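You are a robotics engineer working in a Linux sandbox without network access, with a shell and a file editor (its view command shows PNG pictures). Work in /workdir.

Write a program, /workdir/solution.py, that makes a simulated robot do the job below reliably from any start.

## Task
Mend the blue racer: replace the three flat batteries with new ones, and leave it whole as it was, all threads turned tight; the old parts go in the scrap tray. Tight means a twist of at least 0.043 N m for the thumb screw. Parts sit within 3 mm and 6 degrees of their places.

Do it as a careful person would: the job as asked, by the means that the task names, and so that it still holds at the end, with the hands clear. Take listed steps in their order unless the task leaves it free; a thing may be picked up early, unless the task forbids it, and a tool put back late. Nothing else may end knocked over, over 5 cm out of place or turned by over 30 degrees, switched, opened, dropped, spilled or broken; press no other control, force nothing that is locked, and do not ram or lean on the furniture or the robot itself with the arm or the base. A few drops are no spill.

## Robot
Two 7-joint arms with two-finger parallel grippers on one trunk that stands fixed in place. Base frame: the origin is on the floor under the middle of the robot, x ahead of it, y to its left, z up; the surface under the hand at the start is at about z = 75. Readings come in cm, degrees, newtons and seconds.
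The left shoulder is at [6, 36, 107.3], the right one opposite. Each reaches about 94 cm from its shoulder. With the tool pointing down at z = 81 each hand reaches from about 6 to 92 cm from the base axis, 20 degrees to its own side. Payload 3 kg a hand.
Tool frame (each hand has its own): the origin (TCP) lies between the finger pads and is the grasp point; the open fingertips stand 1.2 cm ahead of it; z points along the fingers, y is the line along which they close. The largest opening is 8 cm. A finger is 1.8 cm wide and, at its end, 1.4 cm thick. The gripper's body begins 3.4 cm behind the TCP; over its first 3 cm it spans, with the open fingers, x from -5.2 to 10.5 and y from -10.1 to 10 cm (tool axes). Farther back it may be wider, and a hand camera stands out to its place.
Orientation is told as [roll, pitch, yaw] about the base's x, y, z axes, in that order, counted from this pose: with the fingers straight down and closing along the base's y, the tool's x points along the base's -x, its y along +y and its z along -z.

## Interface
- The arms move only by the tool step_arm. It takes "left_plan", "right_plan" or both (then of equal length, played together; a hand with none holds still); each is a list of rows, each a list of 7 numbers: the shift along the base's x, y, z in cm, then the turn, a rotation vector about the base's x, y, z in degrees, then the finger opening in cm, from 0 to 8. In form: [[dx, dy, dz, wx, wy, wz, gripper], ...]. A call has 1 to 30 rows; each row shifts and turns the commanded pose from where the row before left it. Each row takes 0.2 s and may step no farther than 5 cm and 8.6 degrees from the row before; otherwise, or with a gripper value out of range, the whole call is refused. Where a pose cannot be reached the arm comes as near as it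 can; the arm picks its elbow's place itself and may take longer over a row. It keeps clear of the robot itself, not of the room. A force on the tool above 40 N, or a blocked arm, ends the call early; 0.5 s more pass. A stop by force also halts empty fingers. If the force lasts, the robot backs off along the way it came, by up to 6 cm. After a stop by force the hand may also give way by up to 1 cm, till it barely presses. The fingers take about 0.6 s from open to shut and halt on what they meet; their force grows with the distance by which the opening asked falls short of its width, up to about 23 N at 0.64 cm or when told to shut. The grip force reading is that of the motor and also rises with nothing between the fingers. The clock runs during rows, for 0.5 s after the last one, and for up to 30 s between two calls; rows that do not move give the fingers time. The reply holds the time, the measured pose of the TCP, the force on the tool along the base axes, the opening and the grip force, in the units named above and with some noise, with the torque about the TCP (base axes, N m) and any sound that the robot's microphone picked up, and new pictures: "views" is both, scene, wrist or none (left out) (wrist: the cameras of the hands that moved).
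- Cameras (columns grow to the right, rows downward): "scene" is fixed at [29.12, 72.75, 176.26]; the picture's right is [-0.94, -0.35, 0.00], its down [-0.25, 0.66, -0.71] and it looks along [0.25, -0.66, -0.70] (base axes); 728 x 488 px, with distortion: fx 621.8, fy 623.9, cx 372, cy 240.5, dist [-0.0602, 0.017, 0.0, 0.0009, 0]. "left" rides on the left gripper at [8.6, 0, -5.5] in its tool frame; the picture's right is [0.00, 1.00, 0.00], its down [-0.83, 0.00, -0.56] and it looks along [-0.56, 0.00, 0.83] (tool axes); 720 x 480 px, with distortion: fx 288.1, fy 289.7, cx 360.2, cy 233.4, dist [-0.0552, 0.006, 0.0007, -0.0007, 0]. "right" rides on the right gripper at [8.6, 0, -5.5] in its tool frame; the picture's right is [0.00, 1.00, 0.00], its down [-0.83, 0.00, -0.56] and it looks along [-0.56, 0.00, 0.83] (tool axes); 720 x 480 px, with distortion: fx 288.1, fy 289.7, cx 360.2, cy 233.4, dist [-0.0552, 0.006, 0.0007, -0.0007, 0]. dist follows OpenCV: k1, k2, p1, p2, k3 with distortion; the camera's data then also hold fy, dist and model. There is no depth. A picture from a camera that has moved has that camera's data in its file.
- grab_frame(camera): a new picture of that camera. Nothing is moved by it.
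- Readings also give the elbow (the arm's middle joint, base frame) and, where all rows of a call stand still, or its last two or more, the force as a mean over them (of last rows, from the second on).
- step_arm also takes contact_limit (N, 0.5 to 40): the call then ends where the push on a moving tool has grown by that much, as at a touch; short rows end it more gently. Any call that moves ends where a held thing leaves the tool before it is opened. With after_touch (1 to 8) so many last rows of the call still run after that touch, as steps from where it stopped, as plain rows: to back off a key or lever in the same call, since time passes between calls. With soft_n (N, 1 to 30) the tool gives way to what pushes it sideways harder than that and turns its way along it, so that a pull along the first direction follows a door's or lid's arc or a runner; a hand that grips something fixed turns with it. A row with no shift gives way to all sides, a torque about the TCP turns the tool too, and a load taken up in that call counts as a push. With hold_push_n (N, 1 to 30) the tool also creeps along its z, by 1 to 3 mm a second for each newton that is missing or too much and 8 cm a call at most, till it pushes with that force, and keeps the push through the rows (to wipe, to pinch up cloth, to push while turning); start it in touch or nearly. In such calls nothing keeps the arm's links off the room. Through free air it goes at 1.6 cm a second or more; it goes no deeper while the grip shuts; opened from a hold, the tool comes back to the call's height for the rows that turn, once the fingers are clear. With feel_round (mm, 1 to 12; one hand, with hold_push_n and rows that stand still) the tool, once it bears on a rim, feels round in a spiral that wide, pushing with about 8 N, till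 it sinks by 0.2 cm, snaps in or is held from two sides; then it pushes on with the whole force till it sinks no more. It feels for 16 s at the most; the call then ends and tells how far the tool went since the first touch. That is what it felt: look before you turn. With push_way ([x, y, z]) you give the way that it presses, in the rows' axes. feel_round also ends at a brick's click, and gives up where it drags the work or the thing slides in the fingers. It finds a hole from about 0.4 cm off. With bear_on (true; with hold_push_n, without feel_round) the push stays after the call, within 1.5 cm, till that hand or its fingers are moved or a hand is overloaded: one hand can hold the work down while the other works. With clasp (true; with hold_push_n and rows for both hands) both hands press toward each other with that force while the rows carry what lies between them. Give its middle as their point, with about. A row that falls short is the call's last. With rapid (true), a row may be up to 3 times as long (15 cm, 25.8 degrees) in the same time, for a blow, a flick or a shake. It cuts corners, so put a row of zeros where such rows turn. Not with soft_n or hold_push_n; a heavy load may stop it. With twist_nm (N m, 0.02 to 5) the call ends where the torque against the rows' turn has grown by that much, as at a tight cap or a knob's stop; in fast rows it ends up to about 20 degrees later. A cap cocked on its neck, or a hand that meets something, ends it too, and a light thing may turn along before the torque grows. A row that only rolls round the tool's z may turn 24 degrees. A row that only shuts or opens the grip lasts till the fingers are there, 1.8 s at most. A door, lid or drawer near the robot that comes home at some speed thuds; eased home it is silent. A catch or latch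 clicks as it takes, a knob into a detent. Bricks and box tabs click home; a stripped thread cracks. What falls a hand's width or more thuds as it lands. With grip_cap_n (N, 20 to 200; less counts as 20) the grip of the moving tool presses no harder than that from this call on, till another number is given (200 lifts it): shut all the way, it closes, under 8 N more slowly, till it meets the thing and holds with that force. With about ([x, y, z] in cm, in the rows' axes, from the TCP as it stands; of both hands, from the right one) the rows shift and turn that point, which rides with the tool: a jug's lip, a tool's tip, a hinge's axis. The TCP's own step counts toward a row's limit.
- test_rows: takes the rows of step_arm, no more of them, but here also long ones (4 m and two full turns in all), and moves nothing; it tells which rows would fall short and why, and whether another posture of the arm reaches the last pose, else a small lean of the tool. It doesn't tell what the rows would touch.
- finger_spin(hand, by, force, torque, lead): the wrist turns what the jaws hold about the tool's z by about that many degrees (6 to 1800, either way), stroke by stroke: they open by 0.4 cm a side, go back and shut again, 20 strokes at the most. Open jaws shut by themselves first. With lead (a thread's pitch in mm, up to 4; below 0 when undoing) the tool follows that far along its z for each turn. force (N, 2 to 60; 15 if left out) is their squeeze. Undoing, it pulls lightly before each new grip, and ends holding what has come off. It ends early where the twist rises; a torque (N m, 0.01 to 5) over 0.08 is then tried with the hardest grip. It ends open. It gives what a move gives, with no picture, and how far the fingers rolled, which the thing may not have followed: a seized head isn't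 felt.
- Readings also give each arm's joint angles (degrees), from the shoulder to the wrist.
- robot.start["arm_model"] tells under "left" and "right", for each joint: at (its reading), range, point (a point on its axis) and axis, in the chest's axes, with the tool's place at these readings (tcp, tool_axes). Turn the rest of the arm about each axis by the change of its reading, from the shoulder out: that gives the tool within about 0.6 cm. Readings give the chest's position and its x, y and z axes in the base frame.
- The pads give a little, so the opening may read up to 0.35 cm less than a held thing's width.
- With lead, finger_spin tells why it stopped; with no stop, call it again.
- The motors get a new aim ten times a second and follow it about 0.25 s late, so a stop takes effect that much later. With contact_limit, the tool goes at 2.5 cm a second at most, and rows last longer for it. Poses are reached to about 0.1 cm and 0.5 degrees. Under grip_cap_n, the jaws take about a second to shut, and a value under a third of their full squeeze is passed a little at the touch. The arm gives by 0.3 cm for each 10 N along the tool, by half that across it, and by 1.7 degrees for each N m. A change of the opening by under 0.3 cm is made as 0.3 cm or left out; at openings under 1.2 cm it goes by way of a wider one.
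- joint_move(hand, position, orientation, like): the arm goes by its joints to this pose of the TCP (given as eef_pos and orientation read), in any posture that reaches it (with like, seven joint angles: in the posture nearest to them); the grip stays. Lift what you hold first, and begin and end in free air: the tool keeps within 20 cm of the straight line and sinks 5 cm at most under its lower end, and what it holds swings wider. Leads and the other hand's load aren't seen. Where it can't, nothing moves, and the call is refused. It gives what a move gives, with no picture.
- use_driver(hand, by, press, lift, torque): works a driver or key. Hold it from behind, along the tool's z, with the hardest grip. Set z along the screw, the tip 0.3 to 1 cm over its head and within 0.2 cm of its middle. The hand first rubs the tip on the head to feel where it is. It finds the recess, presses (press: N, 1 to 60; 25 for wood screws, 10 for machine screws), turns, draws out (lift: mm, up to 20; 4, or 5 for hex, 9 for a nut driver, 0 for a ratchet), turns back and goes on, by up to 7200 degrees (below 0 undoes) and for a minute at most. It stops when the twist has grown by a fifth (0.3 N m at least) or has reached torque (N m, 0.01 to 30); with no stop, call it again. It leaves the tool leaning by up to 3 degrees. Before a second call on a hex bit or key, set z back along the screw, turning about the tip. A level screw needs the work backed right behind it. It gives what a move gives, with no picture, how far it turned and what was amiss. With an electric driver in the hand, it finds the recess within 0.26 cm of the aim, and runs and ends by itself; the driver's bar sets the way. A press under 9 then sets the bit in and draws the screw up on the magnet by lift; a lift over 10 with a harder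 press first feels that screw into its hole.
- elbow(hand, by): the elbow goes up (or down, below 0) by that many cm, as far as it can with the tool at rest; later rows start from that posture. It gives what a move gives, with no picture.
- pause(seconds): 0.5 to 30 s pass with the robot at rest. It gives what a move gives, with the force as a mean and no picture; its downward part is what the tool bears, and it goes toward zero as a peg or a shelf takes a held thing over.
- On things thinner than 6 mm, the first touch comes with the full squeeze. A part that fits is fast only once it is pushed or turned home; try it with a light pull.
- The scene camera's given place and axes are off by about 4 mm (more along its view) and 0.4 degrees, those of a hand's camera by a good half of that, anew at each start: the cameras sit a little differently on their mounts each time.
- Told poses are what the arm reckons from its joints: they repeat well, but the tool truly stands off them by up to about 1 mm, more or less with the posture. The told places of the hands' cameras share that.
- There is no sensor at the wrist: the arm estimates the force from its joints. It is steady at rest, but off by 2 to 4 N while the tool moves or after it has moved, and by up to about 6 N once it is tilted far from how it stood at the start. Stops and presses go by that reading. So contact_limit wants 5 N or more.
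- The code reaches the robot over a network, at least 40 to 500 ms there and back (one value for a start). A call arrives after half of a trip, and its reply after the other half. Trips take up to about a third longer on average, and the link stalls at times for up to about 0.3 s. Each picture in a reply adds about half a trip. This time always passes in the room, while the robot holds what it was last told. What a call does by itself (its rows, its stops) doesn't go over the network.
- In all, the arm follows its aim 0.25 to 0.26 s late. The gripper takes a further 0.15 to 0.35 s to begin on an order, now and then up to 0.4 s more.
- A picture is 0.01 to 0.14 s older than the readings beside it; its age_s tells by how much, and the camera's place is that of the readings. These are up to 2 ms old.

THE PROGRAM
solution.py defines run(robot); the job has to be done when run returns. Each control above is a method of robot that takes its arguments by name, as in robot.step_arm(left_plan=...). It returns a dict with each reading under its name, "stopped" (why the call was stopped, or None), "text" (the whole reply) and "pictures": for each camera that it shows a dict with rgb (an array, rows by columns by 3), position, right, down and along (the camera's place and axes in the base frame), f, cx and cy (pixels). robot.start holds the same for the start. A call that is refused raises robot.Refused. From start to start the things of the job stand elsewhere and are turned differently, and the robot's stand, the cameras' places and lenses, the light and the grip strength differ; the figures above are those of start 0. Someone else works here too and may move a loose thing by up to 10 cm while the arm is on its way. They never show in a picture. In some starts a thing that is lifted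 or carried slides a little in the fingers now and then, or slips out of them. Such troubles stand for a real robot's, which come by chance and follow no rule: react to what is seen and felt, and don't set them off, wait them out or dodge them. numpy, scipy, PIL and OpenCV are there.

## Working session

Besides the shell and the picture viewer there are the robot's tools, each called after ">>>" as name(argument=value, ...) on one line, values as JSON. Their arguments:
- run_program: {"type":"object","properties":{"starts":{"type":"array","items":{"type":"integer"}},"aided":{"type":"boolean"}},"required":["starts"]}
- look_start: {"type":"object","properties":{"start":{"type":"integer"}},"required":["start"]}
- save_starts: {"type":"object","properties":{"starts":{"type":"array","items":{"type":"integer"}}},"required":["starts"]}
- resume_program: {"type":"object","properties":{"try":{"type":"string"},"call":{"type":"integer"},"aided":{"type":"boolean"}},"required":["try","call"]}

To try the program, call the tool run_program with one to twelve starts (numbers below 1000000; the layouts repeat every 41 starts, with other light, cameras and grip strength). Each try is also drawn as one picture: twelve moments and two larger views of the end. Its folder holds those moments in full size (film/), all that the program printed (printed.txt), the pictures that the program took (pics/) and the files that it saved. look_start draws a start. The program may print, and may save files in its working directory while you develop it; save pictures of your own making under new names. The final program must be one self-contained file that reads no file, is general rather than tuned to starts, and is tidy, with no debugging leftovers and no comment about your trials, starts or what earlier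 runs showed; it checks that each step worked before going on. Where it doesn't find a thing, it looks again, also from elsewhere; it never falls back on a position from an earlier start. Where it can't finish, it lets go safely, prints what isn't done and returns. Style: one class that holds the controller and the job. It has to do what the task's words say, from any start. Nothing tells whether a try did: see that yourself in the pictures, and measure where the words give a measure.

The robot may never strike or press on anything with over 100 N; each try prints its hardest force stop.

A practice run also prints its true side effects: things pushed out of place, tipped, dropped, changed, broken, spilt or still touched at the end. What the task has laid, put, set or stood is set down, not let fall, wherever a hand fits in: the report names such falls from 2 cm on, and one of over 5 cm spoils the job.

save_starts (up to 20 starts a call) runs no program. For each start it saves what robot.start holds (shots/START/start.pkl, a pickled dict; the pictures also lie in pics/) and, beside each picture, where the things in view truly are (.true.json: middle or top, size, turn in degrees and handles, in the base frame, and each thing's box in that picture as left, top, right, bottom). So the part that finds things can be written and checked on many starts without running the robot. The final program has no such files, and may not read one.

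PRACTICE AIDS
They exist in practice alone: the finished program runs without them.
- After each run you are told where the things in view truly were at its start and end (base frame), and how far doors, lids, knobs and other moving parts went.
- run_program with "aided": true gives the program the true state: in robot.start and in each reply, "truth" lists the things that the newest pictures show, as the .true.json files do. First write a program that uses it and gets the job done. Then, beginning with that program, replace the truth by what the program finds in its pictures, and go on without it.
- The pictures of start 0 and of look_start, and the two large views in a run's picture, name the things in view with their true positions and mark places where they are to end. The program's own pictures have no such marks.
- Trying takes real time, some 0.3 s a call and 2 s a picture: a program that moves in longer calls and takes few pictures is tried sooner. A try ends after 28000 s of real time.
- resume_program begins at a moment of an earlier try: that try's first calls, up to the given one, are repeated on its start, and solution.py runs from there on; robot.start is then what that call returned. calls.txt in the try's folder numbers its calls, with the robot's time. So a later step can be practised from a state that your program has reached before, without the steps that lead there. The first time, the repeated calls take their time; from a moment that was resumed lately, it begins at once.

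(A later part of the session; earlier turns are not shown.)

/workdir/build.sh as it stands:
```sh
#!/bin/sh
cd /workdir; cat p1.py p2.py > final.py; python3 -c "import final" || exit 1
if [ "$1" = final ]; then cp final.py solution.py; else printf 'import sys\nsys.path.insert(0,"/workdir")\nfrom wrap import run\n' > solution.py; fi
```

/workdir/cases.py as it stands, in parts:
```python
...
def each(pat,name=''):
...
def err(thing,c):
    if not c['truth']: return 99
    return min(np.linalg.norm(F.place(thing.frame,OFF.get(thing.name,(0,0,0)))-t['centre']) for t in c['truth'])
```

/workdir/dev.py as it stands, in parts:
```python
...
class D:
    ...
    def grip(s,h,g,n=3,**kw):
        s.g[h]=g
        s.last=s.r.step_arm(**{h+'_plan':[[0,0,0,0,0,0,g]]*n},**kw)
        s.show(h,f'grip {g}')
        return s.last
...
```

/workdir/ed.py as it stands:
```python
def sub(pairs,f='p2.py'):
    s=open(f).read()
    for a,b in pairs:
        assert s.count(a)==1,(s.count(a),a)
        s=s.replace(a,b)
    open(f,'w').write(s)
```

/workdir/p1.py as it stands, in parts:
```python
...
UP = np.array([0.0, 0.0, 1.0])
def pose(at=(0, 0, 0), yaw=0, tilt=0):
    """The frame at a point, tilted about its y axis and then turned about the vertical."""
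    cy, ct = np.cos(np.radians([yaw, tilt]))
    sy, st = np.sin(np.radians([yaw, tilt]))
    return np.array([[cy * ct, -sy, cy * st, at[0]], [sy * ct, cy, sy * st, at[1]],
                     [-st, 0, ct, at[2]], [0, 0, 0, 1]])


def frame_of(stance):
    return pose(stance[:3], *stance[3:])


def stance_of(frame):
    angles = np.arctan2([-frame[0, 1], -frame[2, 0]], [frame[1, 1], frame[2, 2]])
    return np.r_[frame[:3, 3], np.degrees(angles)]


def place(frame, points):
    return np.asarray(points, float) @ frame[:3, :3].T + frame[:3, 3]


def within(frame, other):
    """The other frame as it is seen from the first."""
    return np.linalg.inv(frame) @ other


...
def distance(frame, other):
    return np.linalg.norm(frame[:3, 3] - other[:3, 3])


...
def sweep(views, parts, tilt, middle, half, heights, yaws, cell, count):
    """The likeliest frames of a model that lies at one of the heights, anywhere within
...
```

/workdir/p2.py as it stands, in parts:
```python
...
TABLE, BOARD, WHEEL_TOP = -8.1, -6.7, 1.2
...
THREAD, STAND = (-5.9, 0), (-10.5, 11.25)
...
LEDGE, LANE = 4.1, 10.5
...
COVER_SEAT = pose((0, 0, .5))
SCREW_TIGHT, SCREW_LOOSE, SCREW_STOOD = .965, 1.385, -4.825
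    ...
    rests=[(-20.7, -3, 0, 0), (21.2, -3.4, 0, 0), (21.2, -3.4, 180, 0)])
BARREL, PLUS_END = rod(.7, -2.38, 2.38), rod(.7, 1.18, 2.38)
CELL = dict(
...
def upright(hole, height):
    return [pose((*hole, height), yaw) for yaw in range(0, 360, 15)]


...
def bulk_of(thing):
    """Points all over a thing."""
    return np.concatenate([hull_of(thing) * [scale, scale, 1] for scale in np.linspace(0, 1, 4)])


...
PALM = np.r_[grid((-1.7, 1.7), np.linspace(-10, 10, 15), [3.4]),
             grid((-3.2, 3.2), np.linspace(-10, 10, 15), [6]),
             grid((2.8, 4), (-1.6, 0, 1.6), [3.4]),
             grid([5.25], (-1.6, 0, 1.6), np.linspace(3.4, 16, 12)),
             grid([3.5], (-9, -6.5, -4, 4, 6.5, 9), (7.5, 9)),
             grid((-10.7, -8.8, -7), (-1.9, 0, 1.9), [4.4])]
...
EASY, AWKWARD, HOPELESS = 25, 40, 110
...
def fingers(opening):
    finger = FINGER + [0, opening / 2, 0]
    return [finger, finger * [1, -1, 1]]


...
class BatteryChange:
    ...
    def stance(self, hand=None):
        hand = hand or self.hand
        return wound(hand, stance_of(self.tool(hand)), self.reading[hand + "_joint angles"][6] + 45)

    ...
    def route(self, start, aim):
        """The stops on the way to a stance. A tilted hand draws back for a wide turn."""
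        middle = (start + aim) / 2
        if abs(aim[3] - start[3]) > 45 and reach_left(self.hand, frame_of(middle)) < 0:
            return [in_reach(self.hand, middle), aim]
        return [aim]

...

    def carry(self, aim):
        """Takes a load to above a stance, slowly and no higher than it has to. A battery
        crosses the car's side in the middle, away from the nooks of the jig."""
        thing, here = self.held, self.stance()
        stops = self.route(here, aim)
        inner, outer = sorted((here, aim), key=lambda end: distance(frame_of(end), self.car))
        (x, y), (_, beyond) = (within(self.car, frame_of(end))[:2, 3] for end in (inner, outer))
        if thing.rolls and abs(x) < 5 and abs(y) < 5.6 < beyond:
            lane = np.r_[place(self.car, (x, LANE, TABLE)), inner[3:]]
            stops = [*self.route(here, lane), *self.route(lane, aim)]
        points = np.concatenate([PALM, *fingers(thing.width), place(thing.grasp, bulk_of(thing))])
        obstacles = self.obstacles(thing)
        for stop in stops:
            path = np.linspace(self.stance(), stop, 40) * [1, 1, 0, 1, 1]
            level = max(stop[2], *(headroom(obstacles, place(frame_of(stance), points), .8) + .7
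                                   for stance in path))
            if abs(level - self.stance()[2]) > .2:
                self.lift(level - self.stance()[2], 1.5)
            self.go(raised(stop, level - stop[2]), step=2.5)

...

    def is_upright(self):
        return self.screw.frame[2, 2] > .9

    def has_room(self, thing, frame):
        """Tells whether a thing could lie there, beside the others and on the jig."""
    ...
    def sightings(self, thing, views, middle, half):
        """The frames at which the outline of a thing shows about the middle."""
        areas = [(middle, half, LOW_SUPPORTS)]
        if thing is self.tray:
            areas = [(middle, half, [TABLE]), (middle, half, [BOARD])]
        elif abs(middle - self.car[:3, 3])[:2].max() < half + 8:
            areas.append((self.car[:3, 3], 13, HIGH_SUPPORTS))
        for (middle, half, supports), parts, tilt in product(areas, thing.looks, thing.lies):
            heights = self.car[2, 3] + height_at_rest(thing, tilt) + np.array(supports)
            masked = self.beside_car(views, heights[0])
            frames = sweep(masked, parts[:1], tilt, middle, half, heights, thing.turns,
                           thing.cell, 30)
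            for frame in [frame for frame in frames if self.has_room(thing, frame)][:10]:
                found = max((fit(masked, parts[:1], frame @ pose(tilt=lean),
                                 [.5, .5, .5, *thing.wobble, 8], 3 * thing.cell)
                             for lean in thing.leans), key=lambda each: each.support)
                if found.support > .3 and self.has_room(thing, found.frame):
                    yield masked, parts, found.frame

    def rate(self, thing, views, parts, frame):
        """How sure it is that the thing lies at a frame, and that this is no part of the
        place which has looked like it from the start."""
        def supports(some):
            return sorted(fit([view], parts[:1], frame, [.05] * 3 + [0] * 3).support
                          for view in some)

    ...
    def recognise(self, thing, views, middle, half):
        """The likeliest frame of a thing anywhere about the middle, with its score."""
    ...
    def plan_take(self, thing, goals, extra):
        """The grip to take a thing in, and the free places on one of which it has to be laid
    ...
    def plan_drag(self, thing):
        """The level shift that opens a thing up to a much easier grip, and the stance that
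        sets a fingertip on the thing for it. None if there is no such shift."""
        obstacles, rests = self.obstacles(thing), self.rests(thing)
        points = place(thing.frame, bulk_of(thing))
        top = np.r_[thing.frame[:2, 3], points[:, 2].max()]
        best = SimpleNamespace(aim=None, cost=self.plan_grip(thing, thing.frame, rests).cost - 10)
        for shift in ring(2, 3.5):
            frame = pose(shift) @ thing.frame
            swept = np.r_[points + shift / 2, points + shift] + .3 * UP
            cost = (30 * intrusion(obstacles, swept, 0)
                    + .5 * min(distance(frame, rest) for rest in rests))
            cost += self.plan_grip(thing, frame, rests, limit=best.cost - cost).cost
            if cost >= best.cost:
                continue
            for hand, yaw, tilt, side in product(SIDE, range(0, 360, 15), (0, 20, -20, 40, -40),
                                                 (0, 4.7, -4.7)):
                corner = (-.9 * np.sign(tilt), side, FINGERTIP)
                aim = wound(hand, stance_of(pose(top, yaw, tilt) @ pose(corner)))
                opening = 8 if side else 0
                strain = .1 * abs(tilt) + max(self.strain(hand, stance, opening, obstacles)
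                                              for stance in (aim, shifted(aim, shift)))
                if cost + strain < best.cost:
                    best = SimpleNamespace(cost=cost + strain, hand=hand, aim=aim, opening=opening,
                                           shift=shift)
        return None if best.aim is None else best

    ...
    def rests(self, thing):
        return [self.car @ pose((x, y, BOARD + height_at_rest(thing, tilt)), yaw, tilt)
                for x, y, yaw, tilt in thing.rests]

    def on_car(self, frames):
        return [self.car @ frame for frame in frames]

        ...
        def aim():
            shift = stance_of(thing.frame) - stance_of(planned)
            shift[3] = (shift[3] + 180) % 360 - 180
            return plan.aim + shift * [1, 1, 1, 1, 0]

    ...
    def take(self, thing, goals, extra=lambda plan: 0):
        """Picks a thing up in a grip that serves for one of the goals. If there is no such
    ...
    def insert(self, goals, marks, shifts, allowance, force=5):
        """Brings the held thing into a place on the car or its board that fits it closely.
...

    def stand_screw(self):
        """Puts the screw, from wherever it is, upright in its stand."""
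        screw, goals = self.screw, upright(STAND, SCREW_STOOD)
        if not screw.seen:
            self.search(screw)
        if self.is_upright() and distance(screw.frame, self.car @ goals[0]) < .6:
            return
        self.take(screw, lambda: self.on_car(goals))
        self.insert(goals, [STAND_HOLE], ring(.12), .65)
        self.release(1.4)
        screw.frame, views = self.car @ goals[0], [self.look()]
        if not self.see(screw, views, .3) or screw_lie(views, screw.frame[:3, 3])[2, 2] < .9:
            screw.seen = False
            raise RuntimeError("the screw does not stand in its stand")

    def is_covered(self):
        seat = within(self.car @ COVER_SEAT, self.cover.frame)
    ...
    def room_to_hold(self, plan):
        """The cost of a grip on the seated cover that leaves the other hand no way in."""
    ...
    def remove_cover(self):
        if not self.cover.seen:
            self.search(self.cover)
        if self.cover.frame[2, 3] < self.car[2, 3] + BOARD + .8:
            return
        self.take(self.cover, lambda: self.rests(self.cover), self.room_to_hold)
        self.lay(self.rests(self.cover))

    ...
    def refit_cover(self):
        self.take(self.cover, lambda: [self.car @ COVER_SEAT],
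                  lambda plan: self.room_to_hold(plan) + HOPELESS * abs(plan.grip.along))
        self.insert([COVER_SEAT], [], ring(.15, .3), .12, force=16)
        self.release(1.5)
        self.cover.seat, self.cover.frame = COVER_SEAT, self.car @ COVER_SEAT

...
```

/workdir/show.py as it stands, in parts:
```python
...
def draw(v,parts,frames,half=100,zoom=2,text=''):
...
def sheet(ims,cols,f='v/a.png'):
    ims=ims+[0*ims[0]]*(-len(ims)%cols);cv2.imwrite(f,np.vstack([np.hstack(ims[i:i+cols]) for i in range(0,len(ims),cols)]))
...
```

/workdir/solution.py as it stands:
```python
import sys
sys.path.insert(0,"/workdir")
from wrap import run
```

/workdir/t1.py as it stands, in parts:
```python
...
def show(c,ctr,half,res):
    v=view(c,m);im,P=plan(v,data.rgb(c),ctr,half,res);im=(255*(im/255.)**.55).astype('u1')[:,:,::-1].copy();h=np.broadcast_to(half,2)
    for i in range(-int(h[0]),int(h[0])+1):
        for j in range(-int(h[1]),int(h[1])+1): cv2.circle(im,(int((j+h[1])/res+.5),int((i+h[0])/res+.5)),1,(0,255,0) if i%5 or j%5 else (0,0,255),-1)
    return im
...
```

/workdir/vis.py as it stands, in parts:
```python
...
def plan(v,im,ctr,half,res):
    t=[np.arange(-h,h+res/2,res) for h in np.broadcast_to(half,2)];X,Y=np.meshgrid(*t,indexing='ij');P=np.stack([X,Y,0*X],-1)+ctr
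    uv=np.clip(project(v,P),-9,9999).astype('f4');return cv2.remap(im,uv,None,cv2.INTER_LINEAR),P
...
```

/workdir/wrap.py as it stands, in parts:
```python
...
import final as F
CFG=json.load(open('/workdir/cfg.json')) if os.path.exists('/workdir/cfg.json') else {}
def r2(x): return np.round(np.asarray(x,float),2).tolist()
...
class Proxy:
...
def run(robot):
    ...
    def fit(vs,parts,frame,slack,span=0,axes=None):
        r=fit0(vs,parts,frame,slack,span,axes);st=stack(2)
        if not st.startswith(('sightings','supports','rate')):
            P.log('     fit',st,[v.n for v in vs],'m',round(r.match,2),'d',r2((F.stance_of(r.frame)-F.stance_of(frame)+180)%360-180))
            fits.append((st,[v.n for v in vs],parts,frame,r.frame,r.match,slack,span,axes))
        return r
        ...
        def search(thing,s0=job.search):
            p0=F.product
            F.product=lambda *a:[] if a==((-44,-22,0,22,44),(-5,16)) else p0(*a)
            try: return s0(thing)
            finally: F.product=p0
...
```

```bash
cd /workdir && python3 - <<'EOF'
s=open('/workdir/wrap.py').read()
s=s.replace("[] if a==((-44,-22,0,22,44),(-5,16)) else","[] if isinstance(a[0],tuple) and a[0]==(-44,-22,0,22,44) else")
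open('/workdir/wrap.py','w').write(s)
EOF
cat > /tmp/e.py <<'EOF'
import sys; sys.path.insert(0,'/workdir')
from ed import sub
sub([
('''        screw, goals = self.screw, upright(STAND, SCREW_STOOD)
        if not screw.seen:
            self.search(screw)
        if self.is_upright() and distance(screw.frame, self.car @ goals[0]) < .6:
            return
''','''        screw, goals = self.screw, upright(STAND, SCREW_STOOD)
        if not screw.seen:
            self.search(screw)
        if self.is_stood():
            return
'''),
('''< .9:
            screw.seen = False
            raise RuntimeError("the screw does not stand in its stand")
''','''< .9:
            self.search(screw)
        if not self.is_stood():
            raise RuntimeError("the screw does not stand in its stand")
'''),
('''    def is_upright(self):
        return self.screw.frame[2, 2] > .9

''',''),
('''    def stand_screw(self):''','''    def is_stood(self):
        screw = within(self.car, self.screw.frame)
        return screw[2, 2] > .9 and distance(screw, pose((*STAND, SCREW_STOOD))) < .6

    def stand_screw(self):'''),
], f='p2.py')
EOF
python3 /tmp/e.py; ./build.sh; cat > t19.py <<'EOF'
from cases import *
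import sys,itertools
ims=[]
for name,c,build,views,fits in each(sys.argv[1],'cover'):
    if not c['truth'] or c['truth'][0]['tilt']<3: continue
    j,thing,vs=build();t=c['truth'][0];parts=thing.looks[1];res=[]
    vs=[v for v in vs]
    t0=time.time()
    seeds=[F.pose((16*e,-2,z),yaw,38*e) for e in(-1,1) for yaw in(-24,-12,0,12,24) for z in(-2.4,-3.2)] if t['tilt']>20 else [F.within(j.car,F.pose(t['centre'],90))@F.pose((.95,0,0))]
    for s in seeds:
        r=F.fit(vs,parts[:1],j.car@s,[1,1,.6,10,6,8],2.5);r=F.fit(vs,parts[:1],r.frame,[.5,.5,.5,8,6,8],.5);res.append(r)
    res.sort(key=lambda r:-r.support);r=res[0];thing.frame=r.frame
    print(name,t['tilt'],t['yaw'],'sup',[round(float(x.support),1) for x in res[:6]],F.stance_of(F.within(j.car,r.frame)).round(1),'roll',np.degrees(np.arcsin(r.frame[2,1])).round(),'err',round(err(thing,c),2),'rate',[round(j.rate(thing,vs,parts,f),2) for f in (r.frame,r.frame@F.pose(yaw=180))],round(time.time()-t0,1))
    ims+=[show.draw(v,parts,[r.frame],150,1.4,name) for v in vs]
show.sheet(ims[:16],4)
EOF
python3 t19.py '051*'
```

```text
051_start205:1 37 -82.0 sup [3.4, 3.4, 3.4, 3.4, 3.4, 3.4] [-15.5  -3.1  -2.2  14.3 -36.8] roll 8.0 err 0.09 rate [np.float64(0.97), np.float64(0.84)] 1.9
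051_start22:1 36 -71.0 sup [3.7, 3.7, 3.7, 1.5, 0.6, 0.6] [-15.5  -3.1  -2.3  21.7 -36.6] roll 3.0 err 0.08 rate [np.float64(0.99), np.float64(0.84)] 1.9
051_start36:1 41 -97.0 sup [0.8, 0.7, 0.6, 0.5, 0.5, 0.5] [-17.2  -3.6  -2.1  -5.6 -23.7] roll 2.0 err 1.08 rate [np.float64(0.17), np.float64(0.2)] 1.4
051_start43:1 4 -93.0 sup [1.9] [-4.2 -0.8  0.9 -2.2 -2.3] roll 4.0 err 0.1 rate [np.float64(0.64), np.float64(0.51)] 0.3
```

View /workdir/v/a.png

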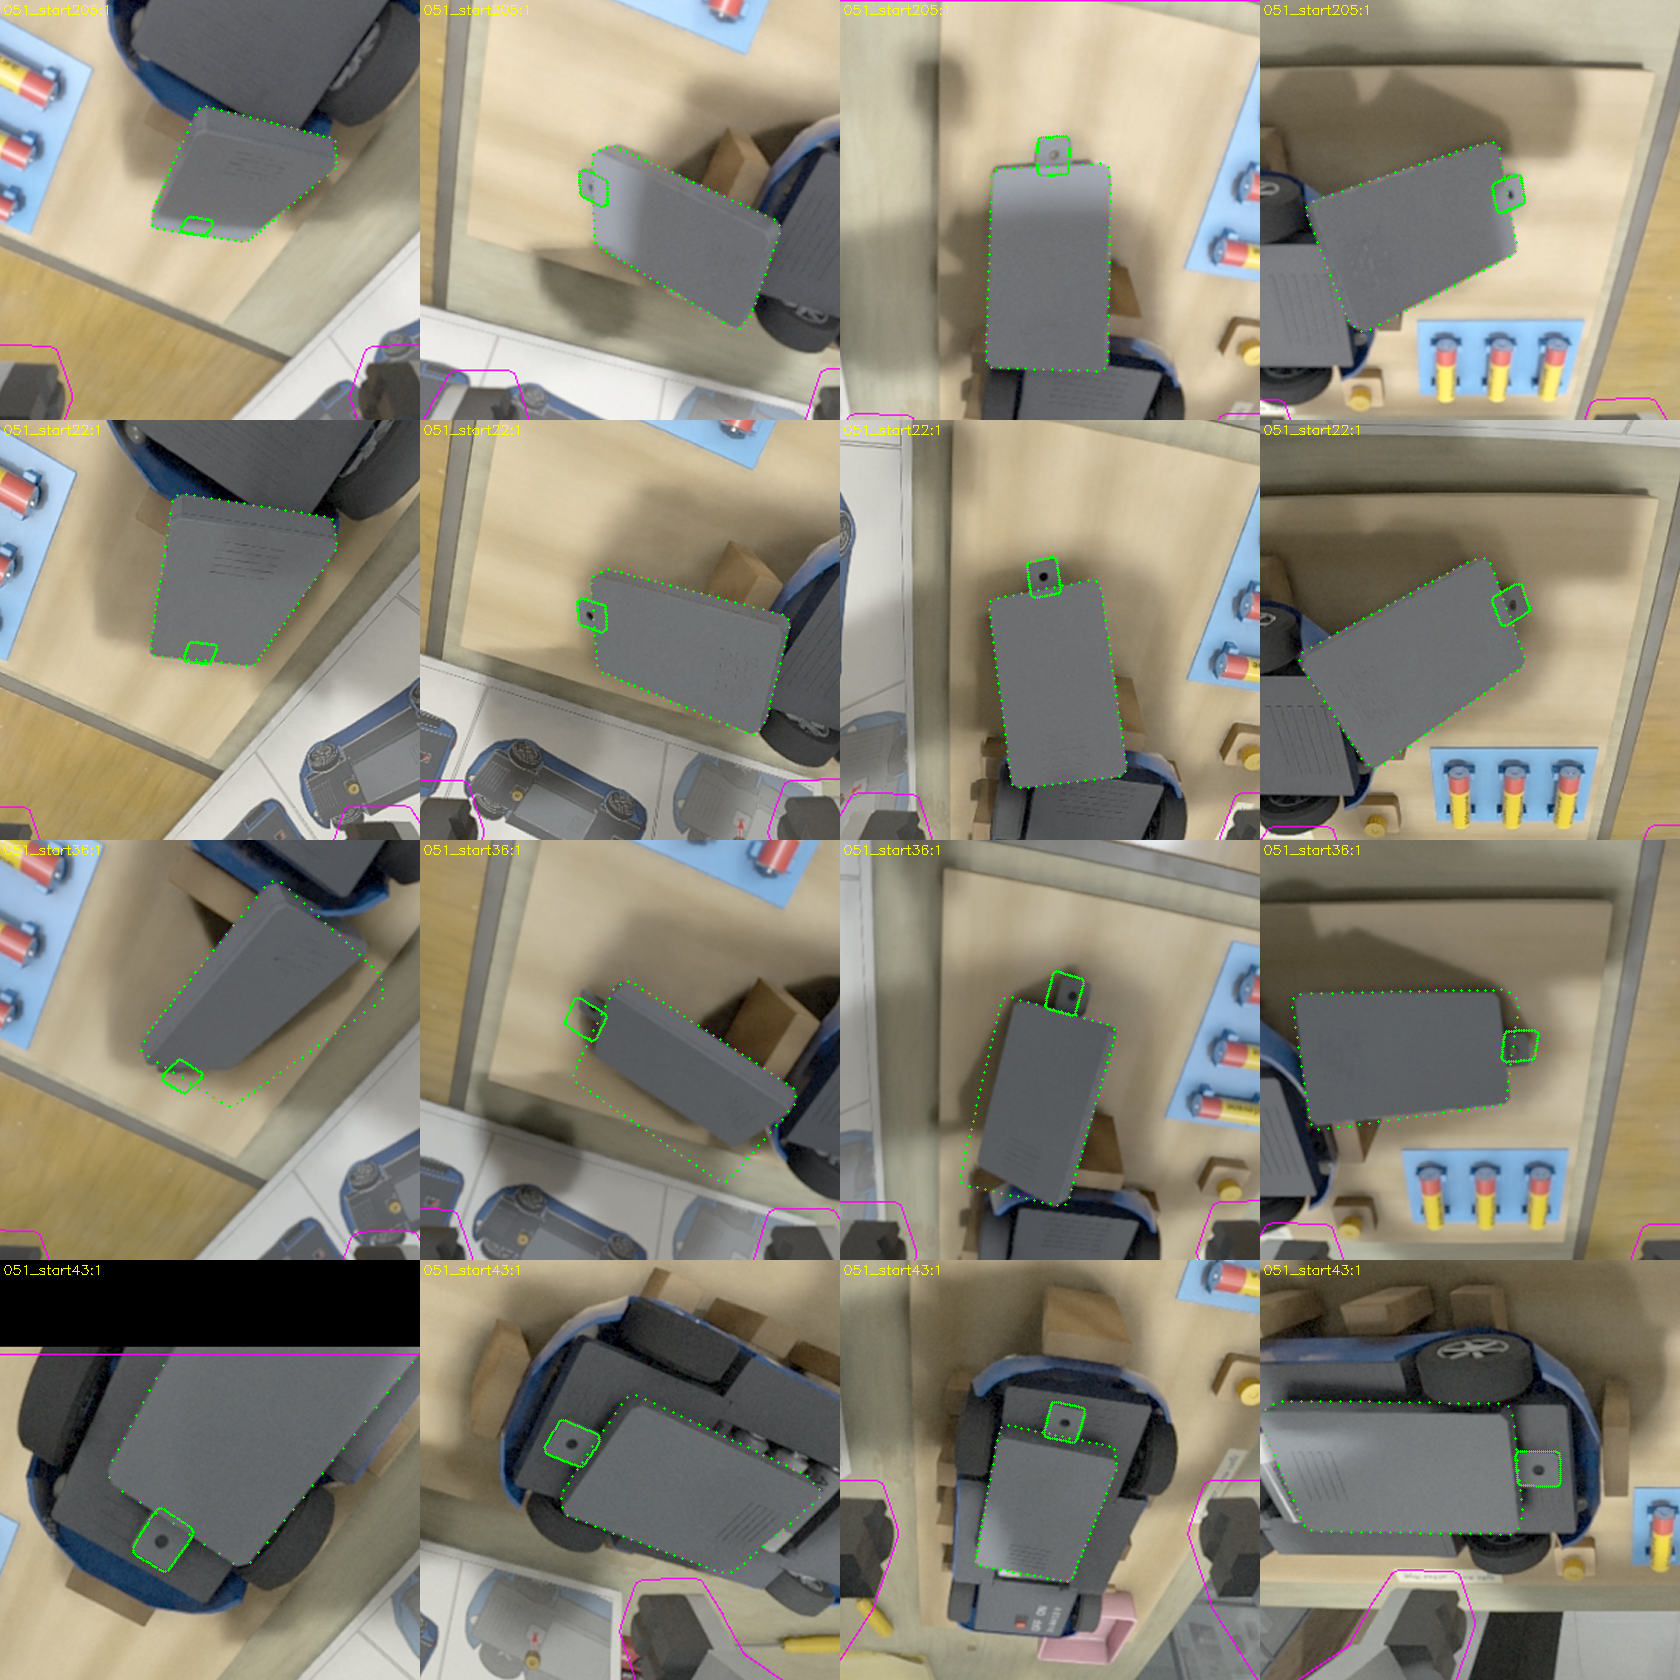

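```bash
cd /workdir && cat > /tmp/e.py <<'EOF'
import sys; sys.path.insert(0,'/workdir')
from ed import sub
sub([
('''BARREL, PLUS_END =''','''# The ways in which the cover may lean on either end of the car.
PROPPED = [pose((16 * end, y, -2.8), yaw, 36 * end) @ pose(yaw=90, tilt=roll) @ pose(yaw=-90)
           for end, (y, roll), yaw in product((1, -1), ((0, 0), (-2, 0), (-3, -28), (3, 28)),
                                              (0, 16, -16))]
BARREL, PLUS_END ='''),
('''        """Takes a load to above a stance, slowly and no higher than it has to. A battery
        crosses the car's side in the middle, away from the nooks of the jig."""
        thing, here = self.held, self.stance()
        stops = self.route(here, aim)
        inner, outer = sorted((here, aim), key=lambda end: distance(frame_of(end), self.car))
        (x, y), (_, beyond) = (within(self.car, frame_of(end))[:2, 3] for end in (inner, outer))
        if thing.rolls and abs(x) < 5 and abs(y) < 5.6 < beyond:
            lane = np.r_[place(self.car, (x, LANE, TABLE)), inner[3:]]
            stops = [*self.route(here, lane), *self.route(lane, aim)]
        points = np.concatenate([PALM, *fingers(thing.width), place(thing.grasp, bulk_of(thing))])
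        obstacles = self.obstacles(thing)
        for stop in stops:
''','''        """Takes a load to above a stance, slowly and no higher than it has to."""
        thing, here, obstacles = self.held, self.stance(), self.obstacles(self.held)
        points = np.concatenate([PALM, *fingers(thing.width), place(thing.grasp, bulk_of(thing))])
        bend = self.crossing(here, aim)
        legs = [(here, aim)] if bend is None else [(here, bend), (bend, aim)]
        for stop in chain(*(self.route(*leg) for leg in legs)):
'''),
('''    def carry(self, aim):''','''    def crossing(self, start, aim):
        """The bend in a load's way to or from the bay, if it needs one. A battery crosses
        the car's side in the middle and the cover its end, away from the nooks of the jig."""
        inner, outer = sorted((start, aim), key=lambda end: distance(frame_of(end), self.car))
        near, far = (within(self.car, frame_of(end))[:2, 3] for end in (inner, outer))
        if (abs(near) > [5, 5.6]).any():
            return None
        if self.held.rolls and far[1] > 5.6:
            return np.r_[place(self.car, (near[0], LANE, TABLE)), inner[3:]]
        if self.held is self.cover and abs(far[0]) > 15:
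            return np.r_[place(self.car, (far[0], 0, TABLE)), inner[3:]]
        return None

    def carry(self, aim):'''),
('''                    yield masked, parts, found.frame
''','''                    yield masked, parts, found.frame
        propped = [frame for frame in self.on_car(PROPPED) if abs(frame[:2, 3] - spot).max() < most]
        if thing is self.cover and propped:
            parts, slack = thing.looks[-1], [1, 1, .6, 10, 6, 8]
            frames = [fit(views, parts[:1], frame, slack, 2.5).frame for frame in propped]
            yield views, parts, max((fit(views, parts[:1], frame, slack, .5) for frame in frames),
                                    key=lambda each: each.support).frame
'''.replace('spot).max() < most','middle[:2]).max() < half').replace("        propped = [frame for frame in self.on_car(PROPPED) if abs","        propped = [frame for frame in self.on_car(PROPPED)\n                   if abs")),
('''        for (middle, half, supports), parts, tilt in product(areas, thing.looks, thing.lies):''',
'''        for (centre, size, supports), parts, tilt in product(areas, thing.looks, thing.lies):'''),
('''            frames = sweep(masked, parts[:1], tilt, middle, half, heights, thing.turns,''',
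'''            frames = sweep(masked, parts[:1], tilt, centre, size, heights, thing.turns,'''),
('''        self.take(self.cover, lambda: [self.car @ COVER_SEAT],
                  lambda plan: self.room_to_hold(plan) + HOPELESS * abs(plan.grip.along))
''','''        self.remove_cover()
        self.take(self.cover, lambda: [self.car @ COVER_SEAT],
                  lambda plan: HOPELESS * abs(plan.grip.along))
'''),
], f='p2.py')
EOF
python3 /tmp/e.py; ./build.sh; cat > t19.py <<'EOF'
from cases import *
import sys,itertools
ims=[]
for name,c,build,views,fits in each(sys.argv[1],'cover'):
    j,thing,vs=build();t=(c['truth'] or [dict(tilt=-1,yaw=0)])[0];t0=time.time()
    r=j.recognise(thing,vs,c['middle'],c['half'])
    if not r.score: print(name,'none');continue
    thing.frame=r.frame
    print(name,t['tilt'],t['yaw'],'score %.2f'%r.score,F.stance_of(F.within(j.car,r.frame)).round(1),'roll',np.degrees(np.arcsin(r.frame[2,1])).round(),'err',round(err(thing,c),2),round(time.time()-t0,1),end=' ')
    if len(sys.argv)>2:
        j.reading={h+'_joint angles':[0]*7 for h in F.SIDE};p,via=j.plan_take(thing,j.rests(thing),j.room_to_hold);print('plan %.1f'%p.cost,p.cost<F.HOPELESS and (p.hand,p.aim[3:].round(),p.grip.along),end=' ')
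        d=p.cost>F.EASY and j.plan_drag(thing);print(d and (d.shift.round(1),round(d.cost)),end='')
    print()
    if err(thing,c)>.5 or r.score<.55: ims+=[show.draw(v,thing.looks[0],[r.frame],150,1.2,name) for v in vs]
if ims: show.sheet(ims[:16],4)
EOF
python3 t19.py '051*' p; python3 t19.py '04[348]*'
```

```text
051_start1:1 0 -92.0 score 0.97 [21.2 -3.7 -6.2 -2.   0.7] roll 1.0 err 0.11 7.1 plan 1.5 ('left', array([-92.,   0.]), 0) False
051_start205:1 37 -82.0 score 0.97 [-15.5  -3.1  -2.2  14.3 -36.8] roll 8.0 err 0.09 7.3 plan 34.7 ('right', array([104., -36.]), 0) None
051_start22:1 36 -71.0 score 0.99 [-15.5  -3.1  -2.3  21.7 -36.6] roll 3.0 err 0.08 8.9 plan 15.1 ('right', array([112., -32.]), 0) False
051_start36:1 41 -97.0 score 1.05 [-16.8  -3.2  -3.1   8.4 -25.7] roll 33.0 err 0.08 10.4 plan 110.0 False None
051_start43:1 4 -93.0 score 0.22 [-19.7   8.3  -6.1  -0.2  -0.5] roll 2.0 err 19.18 7.4 plan 3.3 ('right', array([90.,  0.]), 0) False
043_start45:1 0 -91.0 score 0.99 [-20.6  -3.3  -6.2  -1.2  -1. ] roll 1.0 err 0.13 8.5 
043_start47:2 0 -89.0 score 1.02 [-20.   -5.3  -6.2   1.3  -0.6] roll -0.0 err 0.08 7.0 
048_start54:2 0 -90.0 score 0.99 [-20.6  -2.9  -6.2   0.4   0.2] roll 0.0 err 0.12 7.5 
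```

```bash
cd /workdir && cat > /tmp/e.py <<'EOF'
import sys; sys.path.insert(0,'/workdir')
from ed import sub
sub([
('''# The ways in which the cover may lean on either end of the car.
PROPPED = [pose((16 * end, y, -2.8), yaw, 36 * end) @ pose(yaw=90, tilt=roll) @ pose(yaw=-90)
           for end, (y, roll), yaw in product((1, -1), ((0, 0), (-2, 0), (-3, -28), (3, 28)),
                                              (0, 16, -16))]
''','''# The ways in which the cover may lie on the car, or lean on either end of it.
PROPPED = [pose((x, y, z), yaw, tilt) @ pose(yaw=90, tilt=roll) @ pose(yaw=-90)
           for yaw in (0, 16, -16) for x, y, z, tilt, roll in chain(
               product(range(-9, 10, 3), [0], [.7], [0], [0]),
               [(16 * end, y, -2.8, 36 * end, 9 * y) for end in (1, -1) for y in (0, 3, -3)])]
'''),
], f='p2.py')
EOF
python3 /tmp/e.py; ./build.sh; python3 t19.py '051*' p
```

```text
051_start1:1 0 -92.0 score 0.97 [21.2 -3.7 -6.2 -2.   0.7] roll 1.0 err 0.11 5.7 plan 1.5 ('left', array([-92.,   0.]), 0) False
051_start205:1 37 -82.0 score 0.97 [-15.5  -3.1  -2.2  14.3 -36.8] roll 8.0 err 0.09 5.1 plan 34.7 ('right', array([104., -36.]), 0) None
051_start22:1 36 -71.0 score 1.00 [-15.5  -3.1  -2.3  21.7 -36.6] roll 3.0 err 0.08 6.9 plan 15.2 ('right', array([112., -32.]), 0) False
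051_start36:1 41 -97.0 score 1.05 [-16.8  -3.2  -3.1   8.4 -25.7] roll 33.0 err 0.08 7.5 plan 110.0 False None
051_start43:1 4 -93.0 score 0.64 [-4.2 -0.8  0.9 -2.2 -2.3] roll 4.0 err 0.1 8.7 plan 12.7 ('left', array([-92.,   2.]), 2) False
```

```bash
cd /workdir && cat > /tmp/e.py <<'EOF'
import sys; sys.path.insert(0,'/workdir')
from ed import sub
sub([
('''        points = place(thing.frame, bulk_of(thing))
        top = np.r_[thing.frame[:2, 3], points[:, 2].max()]
''','''        points, lie = place(thing.frame, bulk_of(thing)), thing.frame
        top = np.r_[lie[:2, 3], points[np.hypot(*(points - lie[:3, 3]).T[:2]) < 1, 2].max()]
        if thing is self.cover and lie[2, 2] < .9:
            lie = pose((*top[:2], rests[0][2, 3]), stance_of(lie)[3])
'''),
('''            frame = pose(shift) @ thing.frame
            swept = np.r_[points + shift / 2, points + shift] + .3 * UP
''','''            frame = pose(shift) @ lie
            swept = np.r_[points + shift / 2, place(frame, bulk_of(thing))] + .3 * UP
'''),
], f='p2.py')
EOF
python3 /tmp/e.py; ./build.sh; python3 t19.py '051*' p;  echo '{"scenario":"cover2","n":6,"seed":1,"short":1}' > cfg.json
```

```text
051_start1:1 0 -92.0 score 0.97 [21.2 -3.7 -6.2 -2.   0.7] roll 1.0 err 0.11 8.1 plan 1.5 ('left', array([-92.,   0.]), 0) False
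051_start205:1 37 -82.0 score 0.97 [-15.5  -3.1  -2.2  14.3 -36.8] roll 8.0 err 0.09 7.4 plan 34.7 ('right', array([104., -36.]), 0) (array([-0. , -3.5,  0. ]), 12)
051_start22:1 36 -71.0 score 1.00 [-15.5  -3.1  -2.3  21.7 -36.6] roll 3.0 err 0.08 9.5 plan 15.2 ('right', array([112., -32.]), 0) False
051_start36:1 41 -97.0 score 1.05 [-16.8  -3.2  -3.1   8.4 -25.7] roll 33.0 err 0.08 8.6 plan 110.0 False (array([-0. , -3.5,  0. ]), 2)
051_start43:1 4 -93.0 score 0.64 [-4.2 -0.8  0.9 -2.2 -2.3] roll 4.0 err 0.1 9.3 plan 12.7 ('left', array([-92.,   2.]), 2) False
```

>>> run_program(starts=[205,1,6,22,36,43], aided=true)

```text
start 205: the program ran to its end; ended at 1238 s after 580 calls; force stops 0; side effects: none; picture: runs/052_start205/film.png
truly, at the start (base frame, cm): fresh battery middle [64.3, -24.7, 77.7], turned -90.0 degrees; fresh battery middle [64.3, -28.5, 77.7], turned -90.0 degrees; fresh battery middle [64.3, -32.3, 77.7], turned -90.0 degrees; cell cover middle [73.3, -8.9, 83.6], turned -90.0 degrees; thumb screw middle [73.3, -13.9, 83.5], turned -90.0 degrees; rally scrap top [65.5, 12.7, 76.8], turned -90.0 degrees; scrap tray middle [65.5, 12.7, 77.9], turned -90.0 degrees; blue racer middle [73.3, -8.2, 80.5], turned -90.0 degrees; battery job board middle [70.5, -8.0, 78.6], turned -90.0 degrees
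truly, at the end (base frame, cm): fresh battery middle [64.3, -24.7, 77.7], turned -90.0 degrees; fresh battery middle [64.3, -28.5, 77.7], turned -90.0 degrees; fresh battery middle [64.3, -32.3, 77.7], turned -90.0 degrees; cell cover middle [76.3, -29.7, 76.9], turned -90.0 degrees; thumb screw middle [62.1, -18.6, 77.7], turned -116.0 degrees; flat battery middle [73.3, -5.5, 83.0], turned -90.0 degrees; flat battery middle [73.2, -8.0, 83.0], turned 89.0 degrees; flat battery middle [73.3, -10.5, 83.0], turned -90.0 degrees; rally scrap top [65.5, 12.7, 76.8], turned -90.0 degrees; battery job board middle [70.5, -8.0, 78.6], turned -90.0 degrees; blue racer middle [73.3, -8.1, 80.5], turned -90.0 degrees; blue racer leaflet middle [100.4, -25.3, 88.3], turned -90.0 degrees; test button middle [95.0, 2.0, 77.0], slid to -0.0 (shut 0.0, open 0.3); battery tester middle [99.0, 2.0, 76.5], turned -90.0 degrees; scrap tray middle [65.5, 12.7, 77.9], turned -90.0 degrees
truly, parts that move: test button slides from 0 (shut) to 3 (open) mm: -0 at the start, -0 to -0 on the way, -0 at the end; tester spring slides from 0 (shut) to 3 (open) mm: -0 at the start, -0 to -0 on the way, -0 at the end; tester needle turns from 0 (shut) to 85 (open) degrees: 0 at the start, 0 to 0 on the way, 0 at the end; green box lid turns from 0 (shut) to 115 (open) degrees: -0 at the start, -0 to -0 on the way, -0 at the end; charger switch slides from 0 (shut) to 14 (open) mm: 0 at the start, 0 to 0 on the way, 0 at the end

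L -8.7 1 ([-17.9, 0.4, -3.3], -93.0, 30) R 
L -7.5 0 ([-10.4, -0.0, 0.6], -91.0, 3) R 
L -5.3 1 ([-4.3, 0.1, 0.5], -90.0, 0) R 
L -11.7 1 ([-18.0, 0.2, -3.3], -92.0, 29) R 
L -11.9 0 ([-18.0, -0.0, -3.4], -90.0, 29) R 
L -18.9 0 ([-18.0, -0.0, -3.4], -90.0, 29) R t 1237.5 MB 299

start 1: the program ran to its end; ended at 783 s after 390 calls; force stops 0; side effects: none; picture: runs/052_start1/film.png
truly, at the start (base frame, cm): fresh battery middle [69.3, -14.7, 77.7], turned -90.0 degrees; fresh battery middle [69.3, -18.5, 77.7], turned -90.0 degrees; fresh battery middle [69.3, -22.3, 77.7], turned -90.0 degrees; cell cover middle [78.3, 1.1, 83.6], turned -90.0 degrees; thumb screw middle [78.3, -3.9, 83.5], turned -90.0 degrees; rally scrap top [70.5, 22.7, 76.8], turned -90.0 degrees; scrap tray middle [70.5, 22.7, 77.9], turned -90.0 degrees; blue racer middle [78.3, 1.8, 80.5], turned -90.0 degrees
truly, at the end (base frame, cm): fresh battery middle [69.3, -14.7, 77.7], turned -90.0 degrees; fresh battery middle [69.3, -18.5, 77.7], turned -90.0 degrees; fresh battery middle [69.3, -22.3, 77.7], turned -90.0 degrees; cell cover middle [81.1, 24.1, 76.9], turned 90.0 degrees; thumb screw middle [67.0, -8.5, 77.7], turned -94.0 degrees; flat battery middle [78.3, 4.4, 83.0], turned -90.0 degrees; flat battery middle [78.3, 1.9, 83.0], turned 90.0 degrees; flat battery middle [78.3, -0.6, 83.0], turned -90.0 degrees; rally scrap top [70.5, 22.7, 76.8], turned -90.0 degrees; scrap tray middle [70.5, 22.7, 77.9], turned -90.0 degrees; screwdriver middle [94.2, 26.3, 75.8], turned -70.0 degrees; blue racer middle [78.3, 1.8, 80.5], turned -90.0 degrees; test button middle [100.0, 12.0, 77.0], slid to -0.0 (shut 0.0, open 0.3); battery job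 board middle [75.5, 2.0, 78.6], turned -90.0 degrees; battery tester middle [104.0, 12.0, 76.5], turned -90.0 degrees; tester needle middle [106.2, 12.8, 76.9], turned to 0.0 degrees (shut 0.0, open 85.0)
truly, parts that move: test button slides from 0 (shut) to 3 (open) mm: -0 at the start, -0 to -0 on the way, -0 at the end; tester spring slides from 0 (shut) to 3 (open) mm: -0 at the start, -0 to -0 on the way, -0 at the end; tester needle turns from 0 (shut) to 85 (open) degrees: 0 at the start, 0 to 0 on the way, 0 at the end; green box lid turns from 0 (shut) to 115 (open) degrees: -0 at the start, -0 to -0 on the way, -0 at the end; charger switch slides from 0 (shut) to 14 (open) mm: 0 at the start, 0 to 0 on the way, 0 at the end

L -13.8 0 ([22.1, -3.1, -6.3], 90.0, 0) R t 782.7 MB 294

start 6: the program ran to its end; ended at 1141 s after 549 calls; force stops 0; side effects: none; picture: runs/052_start6/film.png
truly, at the start (base frame, cm): fresh battery middle [54.3, -19.7, 77.7], turned -90.0 degrees; fresh battery middle [54.3, -23.5, 77.7], turned -90.0 degrees; fresh battery middle [54.3, -27.3, 77.7], turned -90.0 degrees; cell cover middle [63.3, -3.9, 83.6], turned -90.0 degrees; thumb screw middle [63.3, -8.9, 83.5], turned -90.0 degrees; rally scrap top [55.5, 17.7, 76.8], turned -90.0 degrees; scrap tray middle [55.5, 17.7, 77.9], turned -90.0 degrees; blue racer middle [63.3, -3.2, 80.5], turned -90.0 degrees; battery job board middle [60.5, -3.0, 78.6], turned -90.0 degrees; screwdriver middle [79.2, 21.3, 75.8], turned -70.0 degrees; test button middle [85.0, 7.0, 77.0], slid to -0.0 (shut 0.0, open 0.3); battery tester middle [89.0, 7.0, 76.5], turned -90.0 degrees
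truly, at the end (base frame, cm): fresh battery middle [54.3, -19.7, 77.7], turned -90.0 degrees; fresh battery middle [54.3, -23.5, 77.7], turned -90.0 degrees; fresh battery middle [54.3, -27.3, 77.7], turned -90.0 degrees; cell cover middle [66.3, -24.7, 76.9], turned -90.0 degrees; thumb screw middle [52.0, -13.5, 77.7], turned -61.0 degrees; flat battery middle [63.3, -0.6, 83.0], turned -90.0 degrees; flat battery middle [63.3, -3.1, 83.0], turned 90.0 degrees; flat battery middle [63.3, -5.6, 83.0], turned -90.0 degrees; rally scrap top [55.5, 17.7, 76.8], turned -90.0 degrees; blue racer leaflet middle [86.3, -27.5, 88.3], turned -88.0 degrees; battery job board middle [60.5, -3.0, 78.6], turned -90.0 degrees; blue racer middle [63.3, -3.2, 80.5], turned -90.0 degrees; test button middle [85.0, 7.0, 77.0], slid to -0.0 (shut 0.0, open 0.3); battery tester middle [89.0, 7.0, 76.5], turned -90.0 degrees; scrap tray middle [55.5, 17.7, 77.9], turned -90.0 degrees; duster middle [79.0, 43.0, 75.3], its own corners [[70.4, 49.5, 75.1], [70.4, 48.9, 75.3], [70.8, 49.0, 75.4], [71.2, 49.3, 75.6]], 27% lying open
truly, parts that move: test button slides from 0 (shut) to 3 (open) mm: -0 at the start, -0 to -0 on the way, -0 at the end; tester spring slides from 0 (shut) to 3 (open) mm: -0 at the start, -0 to -0 on the way, -0 at the end; tester needle turns from 0 (shut) to 85 (open) degrees: 0 at the start, 0 to 0 on the way, 0 at the end; charger switch slides from 0 (shut) to 14 (open) mm: 0 at the start, 0 to 0 on the way, 0 at the end; green box lid turns from 0 (shut) to 115 (open) degrees: -0 at the start, -0 to -0 on the way, -0 at the end

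L -14.5 1 ([-17.9, -0.1, -3.4], -90.0, 29) R 
L -9.9 0 ([-12.0, 0.1, 0.5], -90.0, 0) R 
L -11.2 1 ([-9.5, -0.0, 0.5], -90.0, 0) R 
L -19.4 0 ([-17.9, 0.1, -3.4], -90.0, 29) R 
L -10.8 1 ([-10.0, 0.1, 0.6], -90.0, 3) R 
L -7.3 0 ([-10.5, -0.0, 0.5], -90.0, 0) R t 1140.8 MB 296

start 22: the program ran to its end; ended at 935 s after 497 calls; force stops 0; side effects: none; picture: runs/052_start22/film.png
truly, at the start (base frame, cm): fresh battery middle [69.3, -19.7, 77.7], turned -90.0 degrees; fresh battery middle [69.3, -23.5, 77.7], turned -90.0 degrees; fresh battery middle [69.3, -27.3, 77.7], turned -90.0 degrees; cell cover middle [78.3, -3.9, 83.6], turned -90.0 degrees; thumb screw middle [78.3, -8.9, 83.5], turned -90.0 degrees; rally scrap top [70.5, 17.7, 76.8], turned -90.0 degrees; scrap tray middle [70.5, 17.7, 77.9], turned -90.0 degrees; blue racer middle [78.3, -3.2, 80.5], turned -90.0 degrees; battery job board middle [75.5, -3.0, 78.6], turned -90.0 degrees; screwdriver middle [94.2, 21.3, 75.8], turned -70.0 degrees
truly, at the end (base frame, cm): fresh battery middle [69.3, -19.7, 77.7], turned -90.0 degrees; fresh battery middle [69.3, -23.5, 77.7], turned -90.0 degrees; fresh battery middle [69.3, -27.3, 77.7], turned -90.0 degrees; cell cover middle [81.3, -24.7, 76.9], turned -90.0 degrees; thumb screw middle [67.1, -13.5, 77.7], turned -98.0 degrees; rally scrap top [70.5, 17.7, 76.8], turned -90.0 degrees; blue racer leaflet middle [100.0, -21.4, 88.3], turned -92.0 degrees; battery job board middle [75.5, -3.0, 78.6], turned -90.0 degrees; blue racer middle [78.3, -3.1, 80.5], turned -90.0 degrees; battery tester middle [104.0, 7.0, 76.5], turned -90.0 degrees; scrap tray middle [70.5, 17.7, 77.9], turned -90.0 degrees
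truly, parts that move: test button slides from 0 (shut) to 3 (open) mm: -0 at the start, -0 to -0 on the way, -0 at the end; tester spring slides from 0 (shut) to 3 (open) mm: -0 at the start, -0 to -0 on the way, -0 at the end; tester needle turns from 0 (shut) to 85 (open) degrees: 0 at the start, 0 to 0 on the way, 0 at the end; green box lid turns from 0 (shut) to 115 (open) degrees: -0 at the start, -0 to -0 on the way, -0 at the end; charger switch slides from 0 (shut) to 14 (open) mm: 0 at the start, 0 to 0 on the way, 0 at the end

L -11.4 1 ([-11.4, 0.0, 0.5], -90.0, 0) R 
L -13.0 1 ([-18.0, -0.2, -3.4], -90.0, 29) R 
L -13.2 1 ([-18.0, -0.2, -3.4], -89.0, 29) R 
L -5.8 0 ([-7.5, 0.1, 0.7], -89.0, 2) R 
L -19.7 1 ([-21.4, 0.0, -6.2], -90.0, 0) R 
L -13.7 0 ([-18.0, -0.1, -3.3], -88.0, 29) R t 934.6 MB 298

start 36: the program ran to its end; ended at 1100 s after 583 calls; force stops 0; side effects: none; picture: runs/052_start36/film.png
truly, at the start (base frame, cm): fresh battery middle [69.3, -19.7, 77.7], turned -90.0 degrees; fresh battery middle [69.3, -23.5, 77.7], turned -90.0 degrees; fresh battery middle [69.3, -27.3, 77.7], turned -90.0 degrees; cell cover middle [78.3, -3.9, 83.6], turned -90.0 degrees; thumb screw middle [78.3, -8.9, 83.5], turned -90.0 degrees; rally scrap top [70.5, 17.7, 76.8], turned -90.0 degrees; scrap tray middle [70.5, 17.7, 77.9], turned -90.0 degrees; blue racer middle [78.3, -3.2, 80.5], turned -90.0 degrees
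truly, at the end (base frame, cm): fresh battery middle [69.3, -19.7, 77.7], turned -90.0 degrees; fresh battery middle [69.3, -23.5, 77.7], turned -90.0 degrees; fresh battery middle [69.3, -27.3, 77.7], turned -90.0 degrees; cell cover middle [81.4, -24.6, 76.9], turned -90.0 degrees; thumb screw middle [67.1, -13.5, 77.7], turned -71.0 degrees; rally scrap top [70.5, 17.7, 76.8], turned -90.0 degrees; blue racer leaflet middle [101.7, -22.5, 88.3], turned -92.0 degrees; battery job board middle [75.5, -3.0, 78.6], turned -90.0 degrees; blue racer middle [78.4, -3.1, 80.5], turned -90.0 degrees; test button middle [100.0, 7.0, 77.0], slid to -0.0 (shut 0.0, open 0.3); battery tester middle [104.0, 7.0, 76.5], turned -90.0 degrees; scrap tray middle [70.5, 17.7, 77.9], turned -90.0 degrees
truly, parts that move: test button slides from 0 (shut) to 3 (open) mm: -0 at the start, -0 to -0 on the way, -0 at the end; tester spring slides from 0 (shut) to 3 (open) mm: -0 at the start, -0 to -0 on the way, -0 at the end; tester needle turns from 0 (shut) to 85 (open) degrees: 0 at the start, 0 to 0 on the way, 0 at the end; charger switch slides from 0 (shut) to 14 (open) mm: 0 at the start, 0 to 0 on the way, 0 at the end; green box lid turns from 0 (shut) to 115 (open) degrees: -0 at the start, -0 to -0 on the way, -0 at the end

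L -18.3 1 ([-18.0, -0.1, -3.4], -90.0, 29) R 
L -9.1 0 ([-11.4, -0.0, 0.5], -90.0, 0) R 
L -3.8 0 ([-6.5, -0.0, 0.5], -90.0, 0) R 
L -11.4 0 ([-18.0, -0.3, -3.3], -90.0, 30) R 
L -15.0 0 ([-18.0, -0.1, -3.4], -90.0, 29) R 
L -10.7 1 ([-10.0, -0.0, 0.6], -90.0, 3) R t 1099.6 MB 298

start 43: the program ran to its end; ended at 786 s after 428 calls; force stops 0; side effects: none; picture: runs/052_start43/film.png
truly, at the start (base frame, cm): fresh battery middle [59.3, -24.7, 77.7], turned -90.0 degrees; fresh battery middle [59.3, -28.5, 77.7], turned -90.0 degrees; fresh battery middle [59.3, -32.3, 77.7], turned -90.0 degrees; cell cover middle [68.3, -8.9, 83.6], turned -90.0 degrees; thumb screw middle [68.3, -13.9, 83.5], turned -90.0 degrees; rally scrap top [60.5, 12.7, 76.8], turned -90.0 degrees; scrap tray middle [60.5, 12.7, 77.9], turned -90.0 degrees; blue racer middle [68.3, -8.2, 80.5], turned -90.0 degrees; screwdriver middle [84.2, 16.3, 75.8], turned -70.0 degrees; battery job board middle [65.5, -8.0, 78.6], turned -90.0 degrees; test button middle [90.0, 2.0, 77.0], slid to -0.0 (shut 0.0, open 0.3); duster middle [84.0, 38.0, 75.3], its own corners [[75.4, 44.5, 75.1], [75.4, 43.9, 75.3], [75.8, 44.0, 75.4], [76.2, 44.4, 75.6]], 27% lying open; battery tester middle [94.0, 2.0, 76.5], turned -90.0 degrees
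truly, at the end (base frame, cm): fresh battery middle [59.3, -24.7, 77.7], turned -90.0 degrees; fresh battery middle [59.3, -28.5, 77.7], turned -90.0 degrees; fresh battery middle [59.3, -32.3, 77.7], turned -90.0 degrees; cell cover middle [71.7, 12.3, 76.9], turned -90.0 degrees; thumb screw middle [57.0, -18.4, 77.7], turned -88.0 degrees; flat battery middle [68.3, -5.5, 83.0], turned -90.0 degrees; flat battery middle [68.3, -7.9, 83.0], turned 90.0 degrees; flat battery middle [68.3, -10.5, 83.0], turned -90.0 degrees; rally scrap top [60.5, 12.7, 76.8], turned -90.0 degrees; scrap tray middle [60.5, 12.7, 77.9], turned -90.0 degrees; screwdriver middle [84.2, 16.3, 75.8], turned -70.0 degrees; blue racer middle [68.3, -8.1, 80.5], turned -90.0 degrees; test button middle [90.0, 2.0, 77.0], slid to -0.0 (shut 0.0, open 0.3); battery job board middle [65.5, -8.0, 78.6], turned -90.0 degrees; battery tester middle [94.0, 2.0, 76.5], turned -90.0 degrees; tester needle middle [96.2, 2.9, 76.9], turned to 0.0 degrees (shut 0.0, open 85.0)
truly, parts that move: test button slides from 0 (shut) to 3 (open) mm: -0 at the start, -0 to -0 on the way, -0 at the end; tester spring slides from 0 (shut) to 3 (open) mm: -0 at the start, -0 to -0 on the way, -0 at the end; tester needle turns from 0 (shut) to 85 (open) degrees: 0 at the start, 0 to 0 on the way, 0 at the end; charger switch slides from 0 (shut) to 14 (open) mm: 0 at the start, 0 to 0 on the way, 0 at the end; green box lid turns from 0 (shut) to 115 (open) degrees: -0 at the start, -0 to -0 on the way, -0 at the end

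L -5.2 1 ([-6.6, 0.0, 0.5], -91.0, 0) R t 785.9 MB 293
```

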